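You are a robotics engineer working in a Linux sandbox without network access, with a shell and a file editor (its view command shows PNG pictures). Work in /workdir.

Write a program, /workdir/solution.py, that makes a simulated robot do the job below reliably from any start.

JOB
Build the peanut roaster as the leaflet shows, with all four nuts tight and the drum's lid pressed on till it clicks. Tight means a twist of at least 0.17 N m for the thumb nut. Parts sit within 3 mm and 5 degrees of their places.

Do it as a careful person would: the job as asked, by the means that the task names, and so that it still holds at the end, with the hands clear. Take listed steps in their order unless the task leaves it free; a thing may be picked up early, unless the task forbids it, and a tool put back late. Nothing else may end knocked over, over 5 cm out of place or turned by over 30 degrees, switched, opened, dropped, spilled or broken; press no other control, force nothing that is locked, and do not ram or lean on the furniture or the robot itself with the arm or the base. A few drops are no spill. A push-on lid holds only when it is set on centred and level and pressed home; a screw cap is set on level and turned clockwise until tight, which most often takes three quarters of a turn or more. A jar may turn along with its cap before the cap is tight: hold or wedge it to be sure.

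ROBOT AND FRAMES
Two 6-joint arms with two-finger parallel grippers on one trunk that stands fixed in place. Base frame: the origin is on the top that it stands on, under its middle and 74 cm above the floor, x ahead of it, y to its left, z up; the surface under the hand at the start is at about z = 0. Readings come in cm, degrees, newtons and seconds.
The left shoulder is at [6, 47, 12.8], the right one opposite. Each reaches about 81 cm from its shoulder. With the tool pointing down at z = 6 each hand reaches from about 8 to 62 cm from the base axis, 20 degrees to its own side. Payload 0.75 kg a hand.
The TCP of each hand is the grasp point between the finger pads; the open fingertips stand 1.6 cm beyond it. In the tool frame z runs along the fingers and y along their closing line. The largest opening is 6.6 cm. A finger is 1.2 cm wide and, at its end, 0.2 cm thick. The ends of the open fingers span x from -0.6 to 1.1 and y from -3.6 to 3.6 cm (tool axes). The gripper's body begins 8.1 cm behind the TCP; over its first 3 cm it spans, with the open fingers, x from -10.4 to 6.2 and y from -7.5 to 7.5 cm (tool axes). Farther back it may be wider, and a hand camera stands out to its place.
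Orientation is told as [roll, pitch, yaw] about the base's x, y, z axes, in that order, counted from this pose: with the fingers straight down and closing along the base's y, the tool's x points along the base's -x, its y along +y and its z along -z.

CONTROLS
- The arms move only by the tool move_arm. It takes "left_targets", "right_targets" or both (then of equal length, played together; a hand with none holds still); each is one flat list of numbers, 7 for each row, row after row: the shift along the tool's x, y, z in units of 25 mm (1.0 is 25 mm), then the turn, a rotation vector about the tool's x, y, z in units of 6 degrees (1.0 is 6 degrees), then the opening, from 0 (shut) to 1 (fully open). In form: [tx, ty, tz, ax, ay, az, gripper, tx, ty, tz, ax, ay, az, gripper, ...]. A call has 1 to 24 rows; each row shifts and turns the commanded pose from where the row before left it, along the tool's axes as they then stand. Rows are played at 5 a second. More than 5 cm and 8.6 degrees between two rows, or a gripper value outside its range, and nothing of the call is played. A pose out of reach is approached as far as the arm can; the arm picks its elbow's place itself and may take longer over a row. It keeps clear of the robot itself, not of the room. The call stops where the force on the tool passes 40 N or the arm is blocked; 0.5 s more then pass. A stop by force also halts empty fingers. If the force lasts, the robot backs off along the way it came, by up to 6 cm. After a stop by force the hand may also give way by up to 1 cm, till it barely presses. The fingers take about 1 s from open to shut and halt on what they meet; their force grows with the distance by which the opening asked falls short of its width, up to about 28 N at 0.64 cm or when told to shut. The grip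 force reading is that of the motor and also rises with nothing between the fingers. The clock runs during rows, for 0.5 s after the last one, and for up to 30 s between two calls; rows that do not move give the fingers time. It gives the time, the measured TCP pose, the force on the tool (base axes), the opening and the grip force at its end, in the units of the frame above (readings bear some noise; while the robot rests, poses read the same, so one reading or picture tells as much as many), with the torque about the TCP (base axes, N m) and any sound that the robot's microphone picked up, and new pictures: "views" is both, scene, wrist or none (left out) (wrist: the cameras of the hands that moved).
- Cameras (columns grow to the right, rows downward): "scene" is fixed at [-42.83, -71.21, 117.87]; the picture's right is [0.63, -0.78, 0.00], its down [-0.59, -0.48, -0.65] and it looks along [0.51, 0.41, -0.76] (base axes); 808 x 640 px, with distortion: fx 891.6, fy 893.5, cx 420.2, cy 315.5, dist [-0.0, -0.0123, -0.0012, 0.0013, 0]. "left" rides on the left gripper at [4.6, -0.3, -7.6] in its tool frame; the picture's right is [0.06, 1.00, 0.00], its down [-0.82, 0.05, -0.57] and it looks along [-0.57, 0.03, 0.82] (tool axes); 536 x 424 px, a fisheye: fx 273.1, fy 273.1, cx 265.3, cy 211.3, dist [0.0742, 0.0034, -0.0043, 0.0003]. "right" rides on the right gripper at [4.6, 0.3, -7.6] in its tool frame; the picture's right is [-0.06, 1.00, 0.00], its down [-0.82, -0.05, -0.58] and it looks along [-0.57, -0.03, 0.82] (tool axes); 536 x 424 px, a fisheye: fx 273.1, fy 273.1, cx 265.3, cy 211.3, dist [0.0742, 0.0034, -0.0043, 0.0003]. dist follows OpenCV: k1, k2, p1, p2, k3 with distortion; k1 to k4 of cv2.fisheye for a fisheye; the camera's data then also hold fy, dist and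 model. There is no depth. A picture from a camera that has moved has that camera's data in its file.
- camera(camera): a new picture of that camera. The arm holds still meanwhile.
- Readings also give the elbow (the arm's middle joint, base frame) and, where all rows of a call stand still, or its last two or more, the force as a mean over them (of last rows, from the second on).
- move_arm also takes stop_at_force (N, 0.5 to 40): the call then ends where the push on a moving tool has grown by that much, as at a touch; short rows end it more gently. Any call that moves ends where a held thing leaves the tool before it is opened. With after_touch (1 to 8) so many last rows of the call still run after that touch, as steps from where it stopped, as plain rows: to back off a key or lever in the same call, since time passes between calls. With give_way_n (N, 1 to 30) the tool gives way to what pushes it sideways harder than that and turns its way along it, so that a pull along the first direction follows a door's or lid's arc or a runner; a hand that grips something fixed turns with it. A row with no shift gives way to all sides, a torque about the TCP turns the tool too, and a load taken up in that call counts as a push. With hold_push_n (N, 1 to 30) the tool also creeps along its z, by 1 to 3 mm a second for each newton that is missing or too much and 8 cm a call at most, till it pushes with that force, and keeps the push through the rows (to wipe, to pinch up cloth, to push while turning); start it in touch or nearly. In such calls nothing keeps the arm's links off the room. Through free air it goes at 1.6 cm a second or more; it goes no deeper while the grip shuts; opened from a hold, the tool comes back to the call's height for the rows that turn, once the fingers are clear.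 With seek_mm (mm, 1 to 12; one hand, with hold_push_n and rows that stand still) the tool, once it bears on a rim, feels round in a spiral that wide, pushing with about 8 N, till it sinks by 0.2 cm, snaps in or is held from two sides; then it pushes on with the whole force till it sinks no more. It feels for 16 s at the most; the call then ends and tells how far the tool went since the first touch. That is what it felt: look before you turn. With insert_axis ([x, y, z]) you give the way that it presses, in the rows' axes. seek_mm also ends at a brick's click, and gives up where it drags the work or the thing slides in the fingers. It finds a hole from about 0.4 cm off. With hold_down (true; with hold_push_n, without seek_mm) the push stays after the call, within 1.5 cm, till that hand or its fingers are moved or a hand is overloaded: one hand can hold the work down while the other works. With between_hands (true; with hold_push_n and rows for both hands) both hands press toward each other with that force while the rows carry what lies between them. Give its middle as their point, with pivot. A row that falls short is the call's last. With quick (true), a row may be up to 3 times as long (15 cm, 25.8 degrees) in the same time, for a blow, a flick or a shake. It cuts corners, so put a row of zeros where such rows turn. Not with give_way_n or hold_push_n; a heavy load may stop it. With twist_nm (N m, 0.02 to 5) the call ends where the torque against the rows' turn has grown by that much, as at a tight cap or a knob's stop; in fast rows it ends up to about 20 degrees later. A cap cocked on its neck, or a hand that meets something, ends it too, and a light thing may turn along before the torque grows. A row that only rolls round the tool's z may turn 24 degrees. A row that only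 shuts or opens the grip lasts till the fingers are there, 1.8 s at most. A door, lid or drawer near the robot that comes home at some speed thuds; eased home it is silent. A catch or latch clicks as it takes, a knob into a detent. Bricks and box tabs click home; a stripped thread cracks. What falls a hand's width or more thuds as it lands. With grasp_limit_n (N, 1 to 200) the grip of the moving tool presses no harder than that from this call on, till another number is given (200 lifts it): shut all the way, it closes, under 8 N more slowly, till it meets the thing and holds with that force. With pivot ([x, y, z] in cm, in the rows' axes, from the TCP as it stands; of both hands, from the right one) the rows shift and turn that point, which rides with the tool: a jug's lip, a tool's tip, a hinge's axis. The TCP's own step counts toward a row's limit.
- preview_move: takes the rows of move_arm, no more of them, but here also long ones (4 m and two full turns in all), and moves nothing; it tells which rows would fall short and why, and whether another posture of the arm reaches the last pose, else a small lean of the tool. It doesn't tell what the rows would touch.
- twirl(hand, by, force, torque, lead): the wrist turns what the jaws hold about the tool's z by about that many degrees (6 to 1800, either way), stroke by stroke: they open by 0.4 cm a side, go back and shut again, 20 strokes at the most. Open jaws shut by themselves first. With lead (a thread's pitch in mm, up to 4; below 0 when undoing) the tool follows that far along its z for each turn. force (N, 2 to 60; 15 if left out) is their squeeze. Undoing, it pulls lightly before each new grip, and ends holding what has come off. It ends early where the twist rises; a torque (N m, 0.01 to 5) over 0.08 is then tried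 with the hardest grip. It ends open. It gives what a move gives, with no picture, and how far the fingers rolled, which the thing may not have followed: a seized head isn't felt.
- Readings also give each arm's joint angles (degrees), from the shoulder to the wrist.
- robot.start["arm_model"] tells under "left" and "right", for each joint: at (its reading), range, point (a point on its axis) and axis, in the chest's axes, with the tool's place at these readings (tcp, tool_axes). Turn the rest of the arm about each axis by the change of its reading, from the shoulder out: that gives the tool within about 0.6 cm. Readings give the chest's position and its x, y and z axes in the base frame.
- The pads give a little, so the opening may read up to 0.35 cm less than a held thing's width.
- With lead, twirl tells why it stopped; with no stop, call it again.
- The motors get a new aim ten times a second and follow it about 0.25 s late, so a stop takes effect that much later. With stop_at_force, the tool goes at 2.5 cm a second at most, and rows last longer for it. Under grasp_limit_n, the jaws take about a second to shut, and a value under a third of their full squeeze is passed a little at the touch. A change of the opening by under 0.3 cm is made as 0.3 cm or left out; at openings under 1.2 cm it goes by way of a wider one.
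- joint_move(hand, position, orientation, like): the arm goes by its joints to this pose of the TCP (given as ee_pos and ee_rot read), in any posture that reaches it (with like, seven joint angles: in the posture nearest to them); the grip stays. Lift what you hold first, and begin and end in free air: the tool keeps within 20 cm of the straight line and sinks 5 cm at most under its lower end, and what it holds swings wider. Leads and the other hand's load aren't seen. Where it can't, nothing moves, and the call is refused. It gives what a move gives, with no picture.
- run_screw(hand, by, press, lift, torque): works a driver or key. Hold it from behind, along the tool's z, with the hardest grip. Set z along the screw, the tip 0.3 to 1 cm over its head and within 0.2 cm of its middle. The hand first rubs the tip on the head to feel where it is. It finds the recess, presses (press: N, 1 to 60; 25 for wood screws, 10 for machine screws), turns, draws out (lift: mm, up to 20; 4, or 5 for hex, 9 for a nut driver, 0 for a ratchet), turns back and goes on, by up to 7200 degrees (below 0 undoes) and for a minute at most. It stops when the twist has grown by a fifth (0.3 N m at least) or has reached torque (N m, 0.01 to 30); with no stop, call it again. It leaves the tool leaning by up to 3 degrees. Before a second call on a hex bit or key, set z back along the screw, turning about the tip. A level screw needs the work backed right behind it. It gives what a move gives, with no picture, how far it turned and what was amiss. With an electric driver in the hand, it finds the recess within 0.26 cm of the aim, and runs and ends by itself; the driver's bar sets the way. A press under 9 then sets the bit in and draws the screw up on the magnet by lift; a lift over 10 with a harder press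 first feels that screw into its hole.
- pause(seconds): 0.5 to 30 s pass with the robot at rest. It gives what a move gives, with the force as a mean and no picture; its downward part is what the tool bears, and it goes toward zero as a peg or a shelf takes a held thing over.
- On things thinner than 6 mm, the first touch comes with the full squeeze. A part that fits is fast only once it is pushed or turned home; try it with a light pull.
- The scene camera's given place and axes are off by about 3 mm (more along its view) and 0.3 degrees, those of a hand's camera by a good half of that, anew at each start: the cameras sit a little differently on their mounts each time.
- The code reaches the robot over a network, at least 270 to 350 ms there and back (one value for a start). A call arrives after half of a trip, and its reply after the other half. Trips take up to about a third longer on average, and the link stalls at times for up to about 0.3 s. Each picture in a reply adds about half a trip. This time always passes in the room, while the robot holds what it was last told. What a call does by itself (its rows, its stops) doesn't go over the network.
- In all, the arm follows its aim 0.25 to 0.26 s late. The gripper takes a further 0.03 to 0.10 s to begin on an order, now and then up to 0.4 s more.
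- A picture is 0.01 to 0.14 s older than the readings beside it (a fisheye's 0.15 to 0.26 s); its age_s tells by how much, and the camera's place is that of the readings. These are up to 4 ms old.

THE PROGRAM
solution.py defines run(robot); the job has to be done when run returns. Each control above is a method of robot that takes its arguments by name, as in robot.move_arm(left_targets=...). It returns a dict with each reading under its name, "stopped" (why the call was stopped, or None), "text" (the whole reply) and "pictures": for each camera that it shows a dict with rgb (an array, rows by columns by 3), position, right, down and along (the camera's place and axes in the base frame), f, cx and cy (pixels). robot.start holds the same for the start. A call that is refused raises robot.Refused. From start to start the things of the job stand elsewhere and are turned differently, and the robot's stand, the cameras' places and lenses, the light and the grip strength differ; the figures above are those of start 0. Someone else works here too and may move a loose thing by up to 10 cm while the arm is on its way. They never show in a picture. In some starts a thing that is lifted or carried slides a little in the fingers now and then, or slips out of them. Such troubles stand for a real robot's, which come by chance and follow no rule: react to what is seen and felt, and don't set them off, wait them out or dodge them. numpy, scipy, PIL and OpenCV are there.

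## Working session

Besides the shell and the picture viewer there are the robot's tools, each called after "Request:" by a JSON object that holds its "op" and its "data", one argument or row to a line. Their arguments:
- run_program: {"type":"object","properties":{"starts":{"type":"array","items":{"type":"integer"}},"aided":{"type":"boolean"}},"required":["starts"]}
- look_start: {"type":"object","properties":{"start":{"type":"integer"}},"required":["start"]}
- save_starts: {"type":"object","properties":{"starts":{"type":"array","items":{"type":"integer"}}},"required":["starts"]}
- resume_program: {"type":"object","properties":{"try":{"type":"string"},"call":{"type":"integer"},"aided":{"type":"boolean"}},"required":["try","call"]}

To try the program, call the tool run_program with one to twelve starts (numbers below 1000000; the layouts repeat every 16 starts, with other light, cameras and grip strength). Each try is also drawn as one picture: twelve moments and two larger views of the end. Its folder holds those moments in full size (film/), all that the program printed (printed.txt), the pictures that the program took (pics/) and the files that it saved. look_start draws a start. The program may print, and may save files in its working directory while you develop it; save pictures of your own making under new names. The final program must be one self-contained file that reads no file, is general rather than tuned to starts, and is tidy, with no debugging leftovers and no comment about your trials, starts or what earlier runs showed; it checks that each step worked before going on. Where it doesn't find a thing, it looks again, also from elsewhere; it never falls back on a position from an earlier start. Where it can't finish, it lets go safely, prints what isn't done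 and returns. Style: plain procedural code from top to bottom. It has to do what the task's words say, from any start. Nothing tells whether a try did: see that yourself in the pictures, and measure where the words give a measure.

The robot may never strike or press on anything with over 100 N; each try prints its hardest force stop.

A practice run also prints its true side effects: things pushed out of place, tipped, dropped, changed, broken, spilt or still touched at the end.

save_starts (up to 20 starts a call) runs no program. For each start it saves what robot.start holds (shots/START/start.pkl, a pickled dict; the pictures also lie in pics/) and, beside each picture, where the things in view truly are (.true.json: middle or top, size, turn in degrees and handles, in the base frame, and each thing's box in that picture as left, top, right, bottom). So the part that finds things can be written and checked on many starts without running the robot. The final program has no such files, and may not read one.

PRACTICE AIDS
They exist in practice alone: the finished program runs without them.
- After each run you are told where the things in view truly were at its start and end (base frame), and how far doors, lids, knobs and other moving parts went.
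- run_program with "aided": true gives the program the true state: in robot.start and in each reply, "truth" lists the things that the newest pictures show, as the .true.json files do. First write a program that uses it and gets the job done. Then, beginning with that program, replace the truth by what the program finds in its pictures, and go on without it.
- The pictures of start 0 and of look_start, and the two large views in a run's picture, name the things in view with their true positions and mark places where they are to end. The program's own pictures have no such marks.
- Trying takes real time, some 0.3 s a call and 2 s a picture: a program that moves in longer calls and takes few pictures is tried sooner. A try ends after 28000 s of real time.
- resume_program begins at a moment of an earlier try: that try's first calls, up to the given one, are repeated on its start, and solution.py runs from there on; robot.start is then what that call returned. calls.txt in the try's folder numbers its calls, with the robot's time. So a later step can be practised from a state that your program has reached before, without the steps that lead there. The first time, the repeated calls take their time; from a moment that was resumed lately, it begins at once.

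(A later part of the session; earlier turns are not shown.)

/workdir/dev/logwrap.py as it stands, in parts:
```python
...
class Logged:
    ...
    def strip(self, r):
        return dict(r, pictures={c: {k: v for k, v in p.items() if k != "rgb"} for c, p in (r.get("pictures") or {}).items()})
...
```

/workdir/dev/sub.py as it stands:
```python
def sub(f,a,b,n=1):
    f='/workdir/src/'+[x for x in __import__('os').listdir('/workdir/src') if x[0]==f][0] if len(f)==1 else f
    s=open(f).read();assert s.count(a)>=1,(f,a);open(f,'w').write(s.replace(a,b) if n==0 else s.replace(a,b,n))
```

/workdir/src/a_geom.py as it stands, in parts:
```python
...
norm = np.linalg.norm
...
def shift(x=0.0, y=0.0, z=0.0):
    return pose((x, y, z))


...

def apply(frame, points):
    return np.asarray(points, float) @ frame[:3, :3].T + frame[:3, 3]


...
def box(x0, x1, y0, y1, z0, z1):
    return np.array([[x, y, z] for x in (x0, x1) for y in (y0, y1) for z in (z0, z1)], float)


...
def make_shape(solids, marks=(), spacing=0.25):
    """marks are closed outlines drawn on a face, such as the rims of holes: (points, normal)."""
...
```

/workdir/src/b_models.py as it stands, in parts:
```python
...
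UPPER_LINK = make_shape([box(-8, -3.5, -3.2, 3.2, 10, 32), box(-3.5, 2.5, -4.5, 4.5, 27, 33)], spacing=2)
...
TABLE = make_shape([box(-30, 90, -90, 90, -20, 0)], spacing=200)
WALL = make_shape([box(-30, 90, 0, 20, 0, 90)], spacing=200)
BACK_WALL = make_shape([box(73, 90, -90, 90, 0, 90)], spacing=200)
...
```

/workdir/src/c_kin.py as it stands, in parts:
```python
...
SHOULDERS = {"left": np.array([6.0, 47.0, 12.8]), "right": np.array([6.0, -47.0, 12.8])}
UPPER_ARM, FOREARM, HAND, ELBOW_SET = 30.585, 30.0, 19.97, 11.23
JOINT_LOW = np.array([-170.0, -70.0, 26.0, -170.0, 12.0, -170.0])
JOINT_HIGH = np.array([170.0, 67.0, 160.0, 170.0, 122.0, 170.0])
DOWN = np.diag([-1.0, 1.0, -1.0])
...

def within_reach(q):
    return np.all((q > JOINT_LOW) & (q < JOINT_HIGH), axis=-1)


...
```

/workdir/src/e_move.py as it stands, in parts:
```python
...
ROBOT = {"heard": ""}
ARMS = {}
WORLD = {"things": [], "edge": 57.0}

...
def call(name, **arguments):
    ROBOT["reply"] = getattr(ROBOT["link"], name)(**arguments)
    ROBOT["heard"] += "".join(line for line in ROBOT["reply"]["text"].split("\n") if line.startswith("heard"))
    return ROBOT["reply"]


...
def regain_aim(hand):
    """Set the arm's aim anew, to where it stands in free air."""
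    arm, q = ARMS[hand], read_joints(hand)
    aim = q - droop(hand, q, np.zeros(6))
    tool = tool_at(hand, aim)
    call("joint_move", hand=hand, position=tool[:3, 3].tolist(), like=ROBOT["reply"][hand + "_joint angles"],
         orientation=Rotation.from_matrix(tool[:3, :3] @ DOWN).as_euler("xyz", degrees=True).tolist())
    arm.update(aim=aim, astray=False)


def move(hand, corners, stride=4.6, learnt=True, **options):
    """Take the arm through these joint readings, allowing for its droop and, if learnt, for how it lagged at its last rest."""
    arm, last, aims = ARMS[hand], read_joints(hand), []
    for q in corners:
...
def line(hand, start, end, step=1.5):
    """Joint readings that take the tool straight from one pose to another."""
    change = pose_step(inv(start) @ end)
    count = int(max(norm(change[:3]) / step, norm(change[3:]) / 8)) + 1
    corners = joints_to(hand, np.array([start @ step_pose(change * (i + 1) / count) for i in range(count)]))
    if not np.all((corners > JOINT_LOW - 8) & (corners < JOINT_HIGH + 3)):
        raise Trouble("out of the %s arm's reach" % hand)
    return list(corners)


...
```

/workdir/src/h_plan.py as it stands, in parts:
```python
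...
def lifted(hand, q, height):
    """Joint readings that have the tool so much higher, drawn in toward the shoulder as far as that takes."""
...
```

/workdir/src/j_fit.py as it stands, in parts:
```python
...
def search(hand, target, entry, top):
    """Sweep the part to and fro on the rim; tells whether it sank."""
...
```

```bash
cd /workdir && cat > /tmp/s1.py <<'E'
import glob,pickle,numpy as np
np.set_printoptions(suppress=True,precision=1)
for d in sorted(glob.glob('/workdir/runs/0[01]*')):
    try: L=pickle.load(open(d+'/log.pkl','rb'))
    except Exception as e: continue
    if not isinstance(L,dict) or 'notes' not in L: continue
    calls=L['calls'];picks=[n for n in L['notes'] if ' shut ' in n]
    n_sl=0
    for i,(nm,kw,r) in enumerate(calls):
        if 'left the tool' in str(r.get('stopped')):
            h='left' if '(left hand)' in r['stopped'] else 'right'
            pk=[p for p in picks if int(p[1:].split()[0])<=i]
            j=int(pk[-1][1:].split()[0]) if pk else 0
            r0=calls[j-1][2]
            print(d[-10:],i+1,pk[-1].split('] ')[1][:14] if pk else '', 'calls after',i+1-j,'t',round(r['time']-r0.get('time',0),1),'from',r0.get(h+'_ee_pos'),'at',r[h+'_ee_pos'],r['stopped'][:18],'of',len(kw.get(h+'_targets',[]))//7)
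    print(d[-10:],'picks',len(picks))
E
python /tmp/s1.py; grep -h "held " runs/019_start*/notes.txt | awk '{print}' | sed -E 's/ +/ /g' | python -c "
import sys,re,numpy as np
for l in sys.stdin:
    v=np.array(re.search(r'change \[(.*)\]',l).group(1).split(),float)
    if np.linalg.norm(v[:3])>0.3 or np.linalg.norm(v[3:])>5: print(l.strip())"
```

```text
007_start0 picks 0
007_start1 picks 0
07_start10 picks 0
07_start11 picks 0
007_start2 picks 0
007_start3 picks 0
007_start4 picks 0
007_start5 picks 0
007_start6 picks 0
007_start7 picks 0
007_start8 picks 0
007_start9 picks 0
008_start0 picks 1
008_start4 picks 1
009_start0 picks 7
009_start4 11 shut pan 0.25  calls after 3 t 8.9 from [30.83, 38.59, 3.18] at [32.23, 35.64, 22.03] stopped in row 5 ( of 15
009_start4 picks 1
010_start0 71 shut short 0.2 calls after 1 t 2.5 from [44.85, -29.64, 5.27] at [44.98, -29.62, 11.71] stopped in row 5 ( of 5
010_start0 picks 3
010_start1 picks 2
010_start2 picks 3
010_start4 picks 4
011_start0 picks 0
011_start1 picks 0
011_start4 picks 0
012_start0 picks 5
012_start1 picks 5
012_start4 picks 3
014_start0 picks 0
015_start0 picks 0
016_start0 102 shut nut 2.25  calls after 49 t 132.9 from [25.78, 16.17, 2.87] at [36.87, 6.5, 8.48] stopped in row 10  of 10
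016_start0 picks 3
016_start1 127 shut nut 2.31  calls after 51 t 140.8 from [28.19, 31.84, 3.01] at [35.65, 12.08, 8.64] stopped in row 10  of 10
016_start1 picks 3
016_start2 picks 6
016_start4 30 shut bridge 1. calls after 1 t 2.4 from [48.76, -38.07, 4.25] at [49.06, -37.98, 10.7] stopped in row 5 ( of 5
016_start4 picks 4
017_start0 picks 0
018_start2 picks 1
019_start0 309 shut bridge 1. calls after 3 t 9.9 from [28.92, -55.23, 3.37] at [39.17, -33.79, 14.67] stopped in row 8 ( of 14
019_start0 327 shut bridge 1. calls after 4 t 10.9 from [38.64, -41.76, 4.37] at [36.17, -18.15, 14.8] stopped in row 7 ( of 9
019_start0 650 shut nut 2.25  calls after 1 t 2.5 from [38.4, 9.39, 2.03] at [38.6, 9.17, 9.78] stopped in row 6 ( of 6
019_start0 picks 18
019_start1 picks 10
019_start2 picks 9
019_start4 133 shut long 0.22 calls after 1 t 2.5 from [38.66, -16.98, 5.48] at [38.63, -16.74, 12.01] stopped in row 5 ( of 5
019_start4 picks 7
[14 29s] held pan 0.53 2990 grip change [ 0.06 0.04 0.61 0.23 -0.75 0.04]
[111 203s] held bar 0.55 800 grip change [-0.32 -0.03 -0.18 -0.63 -0.22 0.22]
[218 391s] held short 0.57 1456 grip change [-0.01 0.02 -0.01 1.42 6.78 0.01]
[237 428s] held short 0.57 1350 grip change [ 0.28 -0.14 0.07 -0.23 2.55 -0.46]
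[264 474s] held short 0.62 1094 grip change [ 0.28 0.1 -0.11 0.36 0.04 0.21]Traceback (most recent call last):
  File "<string>", line 4, in <module>
    v=np.array(re.search(r'change \[(.*)\]',l).group(1).split(),float)
               ^^^^^^^^^^^^^^^^^^^^^^^^^^^^^^^^^^^^^
AttributeError: 'NoneType' object has no attribute 'group'
```

```bash
cd /workdir && awk -F'[][ ]' '$2>=576 && $2<=632' runs/019_start0/notes.txt | grep -v -E '  cam ' | sed -E 's/ +/ /g; s/\[ /[/g; s/ \]/]/g' | cut -c1-190
```

```text
[577 1077s] look nut merit 0.83 0.50 moved [-0.05 0.04 0.05 -0.18 0.59 0.04]
[577 1077s] reach nut [-0.12 0.23 -0.27 -0.9 -0.61 -0.19] [0.8, -1.2, 2.5]
[580 1080s] look nut merit 0.83 0.50 moved [0. -0.04 0.04 -0.2 0.63 0.02]
[580 1080s] reach nut [0.04 0.13 -0.11 -0.53 -0.4 0.09] [-0.6, 0.1, 1.6]
[581 1082s] shut nut 2.13 27.70
[585 1094s] q [-53.04 32.26 64.13 0.73 81.63 -22.93]
[587 1094s] base 0.61 [-0.02 -0.04 0.02]
[587 1094s] held nut 0.59 363 grip change [0.09 -0.05 -0.03 0.01 4.13 0.]
[587 1094s] off [-0.18 0.06 2.29 3.29 2.55 0.]
[588 1098s] q [-53.57 29.08 70.6 2.2 74.38 -23.73]
[590 1098s] base 0.62 [0.02 0.01 -0.06]
[590 1098s] held nut 0.60 376 grip change [-0.01 -0.02 -0.03 -0.09 0.44 0.01]
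[590 1098s] off [-0.15 0.08 1.88 0.48 0.02 0.]
[591 1103s] near [-0.12 -0. 1.26 -0.08 0.03 -0.05] [0.56 0.82 0.84 -1.3 -1.43 0.55]
[592 1105s] slide None 0.15 -> [-0.15 0.06 0.64 0.63 0.31 -0.02] F [-2.7, 4.1, -0.2] aim-q [0.57 0.55 0.88 -1.3 -1.51 0.59] dq [-0.01 0.72 -0.04 0. 0.08 -0.04] 
[593 1107s] slide [0. 0.25 0.] 0.15 -> [-0.17 0.23 0.74 1.89 -0.85 -0.13] F [2.5, -6.4, 1.3] aim-q [1.19 0.35 1.41 -0.76 -0.52 0.36] dq [-0.63 0.22 -0.53 1.61 1.11 -0.77] 
[594 1109s] slide [0. -0.25 0.] 0.15 -> [-0.13 0.2 0.68 1.83 -1.06 0.09] F [1.5, -5.8, 5.0] aim-q [1.24 0.69 1.32 -0.97 -1.49 0.49] dq [-0.05 0.01 0.09 0.21 -0.23 -0.32] 
[595 1110s] slide [0.1 -0.25 0.] 0.11 -> [-0.02 0.06 0.48 1.4 -1.35 -0.01] F [-5.7, 1.7, 0.9] aim-q [1.23 0.67 0.96 -0.72 -1.89 0.45] dq [0.01 0.02 0.37 0.12 -0.89 0.04] 
[596 1112s] slide [0.1 0.25 0.] 0.11 -> [-0.09 0.12 0.44 1.75 -1.56 -0.27] F [2.3, -8.2, -0.1] aim-q [1.42 0.4 0.94 -0.56 -0.36 0.39] dq [-0.19 0.05 0.02 0.33 0.19 0.01] 
[597 1114s] slide None -0.21 -> [-0.09 0.12 0.44 1.89 -1.71 -0.15] F [-0.2, -4.6, -2.5] aim-q [1.51 0.67 1.07 -0.77 -0.51 0.63] dq [-0.08 0.08 -0.14 0.21 0.15 -0.24] 
[598 1115s] slide [-0.1 0.25 0.] 0.07 -> [-0.1 0.16 0.47 2.12 -1.79 0.38] F [1.4, -6.8, -5.0] aim-q [1.58 0.37 1.25 -0.66 -0.35 0.7] dq [-0.07 0.07 -0.17 0.19 0.33 -0.61] 
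[599 1116s] slide None -0.18 -> [-0.12 0.15 0.41 2.18 -1.86 0.29] F [5.2, -12.2, 1.6] aim-q [1.64 0.71 1.2 -0.75 -0.3 0.7] dq [-0.06 0.04 0.04 0.09 -0.05 0.01] 
[600 1118s] slide [-0.1 -0.25 0.] 0.07 -> [-0.1 0.14 0.28 1.97 -1.93 0.08] F [-4.5, -0.5, 2.4] aim-q [1.61 0.5 0.78 -0.54 -2.03 0.39] dq [0.03 -0.09 0.42 -0.02 -0.57 0.2] 
[601 1120s] slide None -0.37 -> [-0.1 0.14 0.28 1.97 -1.93 0.08] F [-4.7, 2.5, 2.6] aim-q [1.61 0.75 0.78 -0.54 -2.03 0.39] dq [0. 0. 0. 0. 0. 0.] 
[602 1121s] slide [0.03 -0.25 0.] 0.03 -> [-0.09 0.14 0.28 1.97 -1.93 0.08] F [-6.5, 3.0, 8.5] aim-q [1.6 0.3 0.8 -0.54 -2.67 0.38] dq [0.01 0.01 -0.02 -0. 0.01 0.01] 
[603 1123s] slide None -0.37 -> [-0.08 0.14 0.27 1.89 -2. 0.08] F [-7.8, 5.1, 8.3] aim-q [1.62 0.81 0.67 -0.59 -2.52 0.42] dq [-0.02 -0.06 0.13 0.05 -0.16 -0.04] 
[604 1125s] slide [0.03 0.25 0.] 0.03 -> [-0.1 0.19 0.3 2.04 -2. 0.19] F [0.7, -6.5, -3.5] aim-q [1.64 0.31 0.71 -0.33 -0.37 0.55] dq [-0.03 -0.02 -0.03 0.06 0.2 -0.13] 
[605 1126s] slide None -0.35 -> [-0.1 0.2 0.37 2.25 -2.22 0.13] F [-0.2, -5.1, -1.1] aim-q [1.76 0.71 0.91 -0.61 -0.66 0.64] dq [-0.12 0.04 -0.2 0.28 0.29 -0.08] 
[606 1128s] slide [0.2 0.25 0.] -0.01 -> [-0.07 0.19 0.39 2.44 -2.86 -0.29] F [-4.5, -1.0, -1.4] aim-q [2.01 0.48 0.9 -0.19 -1.69 0.61] dq [-0.25 -0. 0.01 0.68 -0.04 0.03] 
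[607 1129s] slide None -0.26 -> [-0.06 0.17 0.39 2.36 -2.93 -0.39] F [-4.2, -2.8, 1.9] aim-q [2.02 0.79 0.82 -0.23 -1.55 0.54] dq [-0.01 -0.04 0.08 0.04 -0.14 0.07] 
[608 1131s] slide [0.2 -0.25 0.] -0.01 -> [-0.04 0.12 0.3 2.29 -3. -0.39] F [-8.4, 1.9, 4.9] aim-q [2.04 0.42 0.77 0.06 -2.63 0.21] dq [-0.01 0.08 0.05 0.05 -0.22 -0.05] 
[609 1132s] slide None -0.35 -> [-0.03 0.12 0.3 2.22 -3.07 -0.38] F [-10.9, 5.9, 6.2] aim-q [2.05 0.82 0.66 0.01 -2.49 0.26] dq [-0.02 -0.06 0.12 0.05 -0.14 -0.04] 
[610 1134s] slide [-0.2 -0.25 0.] -0.05 -> [-0.03 0.12 0.29 2.18 -2.87 0.19] F [-6.4, 2.3, 6.3] aim-q [1.98 0.33 0.76 -1.25 -2.45 0.38] dq [0.08 0.06 -0.1 -0.19 0.09 -0.45] 
[611 1135s] slide None -0.36 -> [-0.03 0.1 0.29 2.04 -2.72 0.27] F [-6.5, 2.8, 8.4] aim-q [1.9 0.78 0.72 -1.07 -2.36 0.36] dq [0.07 -0.03 0.04 -0.19 -0.1 0.03] 
[612 1138s] slide [-0.2 0.25 0.] -0.05 -> [-0.08 0.18 0.4 2.19 -2.15 0.42] F [1.5, -7.5, -2.3] aim-q [1.71 0.35 1.02 -1.03 -0.45 0.56] dq [0.19 0.02 -0.3 -0.52 0.6 0.19] 
[613 1139s] slide None -0.25 -> [-0.09 0.19 0.48 2.26 -2.08 0.51] F [-0.5, -3.8, 0.0] aim-q [1.7 0.75 1.19 -0.99 -0.71 0.62] dq [0.01 0.01 -0.17 -0.04 0.27 -0.06] 
[614 1141s] TROUBLE the nut did not go in
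[617 1145s] q [-53.79 28.28 69.3 2.54 75.54 -24.04]
[619 1145s] base 0.61 [-0.04 -0. 0.16]
[619 1145s] held nut 0.59 400 grip change [-0.03 -0.03 0.08 -0. 0.26 -0.]
[619 1145s] off [-0.06 -0.21 2.99 -0.1 -0.43 0.]
[620 1150s] near [-0. 0.05 1.46 -0.46 -0.21 -0.06] [0.75 0.87 0.96 -1.41 -1.57 0.5]
[621 1152s] slide None 0.15 -> [-0.03 0.09 0.83 0.11 0.06 0.17] F [-1.4, 0.3, 0.4] aim-q [0.75 0.83 0.88 -1.38 -1.46 0.73] dq [-0. 0.67 0.08 -0.03 -0.11 -0.23] 
[622 1153s] slide None 0.15 -> [-0.03 0.09 0.8 0.11 0.06 0.17] F [-0.1, 1.1, 1.8] aim-q [0.75 0.93 0.84 -1.38 -1.41 0.73] dq [0. 0.01 0.04 0. -0.05 -0.] 
[623 1154s] slide None 0.15 -> [-0.04 0.13 0.57 0.32 0.13 0.18] F [-1.2, 1.9, -0.5] aim-q [0.75 0.88 0.71 -1.39 -1.32 0.75] dq [-0. 0.18 0.13 0.01 -0.09 -0.02] 
[624 1156s] slide [0. 0.25 0.] 0.15 -> [0.09 0.68 0.61 2.08 -0.79 -0.21] F [-0.8, -1.4, 4.9] aim-q [1.04 0.76 0.85 -1.02 -0.9 0.58] dq [-0.29 0.03 -0.13 1.53 1.41 -0.14] 
[625 1158s] slide [0. -0.25 0.] 0.15 -> [0.64 0.69 0.35 1.81 -1.08 1.] F [-2.6, 4.1, -0.8] aim-q [0.53 0.58 0.8 -1.57 -1.94 0.38] dq [0.51 0.28 0.05 0.24 -0.65 -0.79] 
[626 1159s] slide None -0.30 -> [0.78 0.55 0.3 1.39 -1.08 1.17] F [0.5, 0.9, 1.6] aim-q [0.37 0.97 0.84 -1.42 -1.49 0.39] dq [0.16 0.1 -0.04 -0.15 -0.45 -0.01] 
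[627 1162s] slide [0.1 -0.25 0.] 0.11 -> [0.88 0.07 0.21 -0.39 0. 0.73] F [2.6, 0.4, 0.2] aim-q [-0.28 0.47 0.73 -2.16 -1.45 0.94] dq [0.65 0.04 0.11 -1.8 -1.47 1.41] 
[628 1163s] home [0.88 0.04 0.18 -0.86 -0.81 1.16] [3.2, -1.8, 9.1] 
[632 1167s] base 0.63 [0.03 0. -0.13]
[632 1167s] RESULT nut 0.22 -0.38 375 [-0.02 -0.03 0.11 -1.23 -0.01 -0.04]
[632 1167s] TROUBLE the nut does not sit right
```

```bash
cd /workdir && cp -r src /tmp/src_ctx6
python - <<'E'
import re
exec(open('dev/sub.py').read())
sub('b','WALL = make_shape([box(-30, 90, 0, 20, 0, 90)], spacing=200)','WALL = make_shape([box(15, 90, 0, 20, 0, 90)], spacing=200)')
sub('c','''def within_reach(q):
    return np.all((q > JOINT_LOW) & (q < JOINT_HIGH), axis=-1)
''','''def wall_room(hand, q):
    """How far the upper arm stays from the wall on the left."""
    waist, lean = np.radians(q[..., 0:1]), np.radians(q[..., 1:2] + ELBOW_SET)
    x, y, z = UPPER_LINK["corners"].T
    leftward = (x * np.cos(lean) + z * np.sin(lean)) * np.sin(waist) + y * np.cos(waist)
    return WORLD["wall"] - SHOULDERS[hand][1] - leftward.max(axis=-1)


def within_reach(hand, q):
    return np.all((q > JOINT_LOW) & (q < JOINT_HIGH), axis=-1) & (wall_room(hand, q) > 0.3)
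''')
sub('e','WORLD = {"things": [], "edge": 57.0}','WORLD = {"things": [], "edge": 57.0, "wall": 59.5, "bumps": 0}')
sub('e','''    call("joint_move", hand=hand, position=tool[:3, 3].tolist(), like=ROBOT["reply"][hand + "_joint angles"],
         orientation=Rotation.from_matrix(tool[:3, :3] @ DOWN).as_euler("xyz", degrees=True).tolist())
    arm.update(aim=aim, astray=False)
''','''    try:
        call("joint_move", hand=hand, position=tool[:3, 3].tolist(), like=ROBOT["reply"][hand + "_joint angles"],
             orientation=Rotation.from_matrix(tool[:3, :3] @ DOWN).as_euler("xyz", degrees=True).tolist())
    except ROBOT["link"].Refused:
        arm["aim"] = aim
        return
    arm.update(aim=aim, astray=False)
''')
sub('e','''    if not np.all((corners > JOINT_LOW - 8) & (corners < JOINT_HIGH + 3)):''','''    if not np.all((corners > JOINT_LOW - 8) & (corners < JOINT_HIGH + 3)) or wall_room(hand, corners).min() < -0.5:''')
sub('a','''def apply(frame, points):''','''def turned_about(point, turn):
    return shift(*point) @ turn @ shift(*-np.asarray(point))


def apply(frame, points):''')
E
grep -n "within_reach\|strain(" src/*.py dev/*.py | cut -c1-140; cat dev/sub.py; cat dev/off.py | head -12; cat dev/det.py
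```

```text
src/c_kin.py:49:def within_reach(hand, q):
src/h_plan.py:36:def strain(q, tools):
src/h_plan.py:41:    return np.where(within_reach(q), cost, np.inf)
src/h_plan.py:50:        if within_reach(higher) and np.abs(higher - q).max() < 70:
src/h_plan.py:135:    cost = (strain(low, tools) + strain(high, tools)) / 2
src/h_plan.py:263:    costs = sum(strain(joints[hand], tools[hand]) + strain(joints_to(hand, tools[hand] @ shift(z=-6)), tools[hand]) for ha
src/i_act.py:257:    costs = strain(joints, tools) + sights[:, 2]
src/i_act.py:315:    costs = 0.3 * strain(joints, tools) + norm(centre - eyes, axis=1) / 10 - 1.0 * np.minimum(np.abs(sight @ tool[:3, int(p
src/k_build.py:34:        return strain(joints_to(choice[0], tools), tools).sum()
src/k_build.py:160:    side = min((-1, 1), key=lambda side: strain(joints_at([-side * swing]), axle @ spin(x=-side * swing) @ tool).sum())
dev/e3.py:29:                if not within_reach(q1): continue
def sub(f,a,b,n=1):
    f='/workdir/src/'+[x for x in __import__('os').listdir('/workdir/src') if x[0]==f][0] if len(f)==1 else f
    s=open(f).read();assert s.count(a)>=1,(f,a);open(f,'w').write(s.replace(a,b) if n==0 else s.replace(a,b,n))
import sys,pickle,time,glob,os
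sys.path.insert(0,'/workdir/dev')
from util import sheet
for f in ('a_geom','b_models','c_kin','d_see'): exec(open(f'/workdir/src/{f}.py').read())
np.set_printoptions(suppress=True,linewidth=200,precision=2)
def precise(r,h):
    T=read_tool(r,h);q0=joints_for(h,T);s=[1]*6 if h=='right' else [-1,1,1,-1,1,-1]
    qr=np.delete(r[h+'_joint angles'],2)*s
    def res(q):
        F=joint_frames(h,q);d=pose_step(inv(T)@F[-1])
        return np.r_[d[:3]/0.01,d[3:]/0.1,(F[2][:3,3]-r[h+'_elbow'])/0.03,(q-qr)/0.12]
    return least_squares(res,q0).x
exec(open('/workdir/dev/load.py').read())
exec(open('/workdir/src/g_find.py').read())
DEBUG=int(os.environ.get('D',1))
for st in map(int,sys.argv[1:]):
    B,V=calibrated(st);t0=time.time();tr=[(KINDS[t['name']],t) for v in V for t in v['truth']];off=B[:3,3]*[1,1,0]-np.array([t for k,t in tr if k=='base'][0]['centre'])*[1,1,0]
    for h in HANDS+(None,): learn_table_colour([v for v in V if v['hand']==h])
    WORLD['edge']=find_table_edge(V);known=[{'kind':'base','pose':B,'merit':1}];known+=[find_leaflet(V,known)];known+=[find_board('rack',-1,V,known),find_board('cradle',1,V,known)];R=find_racked_panels(known[2],V,known)
    print(st,WORLD['edge'],*['%s %.2f %s'%(k['kind'],k['merit'],pose_step(k['pose']).round(1)[[0,1,5]]) for k in known[1:]],'%.0fs'%(time.time()-t0))
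    line=''
    for kind,n in COUNTS.items():
        t0=time.time();F=[r for r in R if r['kind']==kind];F+=find_parts(kind,n-len(F),V,known+F+[r for r in R if kind=='long' and r['kind']=='short']);known+=F;line+=f' |{kind} {time.time()-t0:.0f}s'
        for f in F:
            c=apply(f['pose'],SHAPES[kind]['middle'])-off;T=[t for k,t in tr if k==kind];d=min([norm(c-t['centre']) for t in T]+[99])
            line+=' %.2f'%f['merit']+('' if d<0.5 or kind in('nut','lid') else '(!%.1f %.0f,%.0f)'%(d,c[0],c[1]))+('' if f['pose'][2,2]>.99 else '<%d'%angle_between(f['pose'][:3,2],UP))
        if len(F)<n: line+=' MISSING'
    print(line,flush=True)
    pickle.dump([{k:t[k] for k in('kind','pose','merit')} for t in known],open(f'/tmp/cal/w{st}.pkl','wb'))
```

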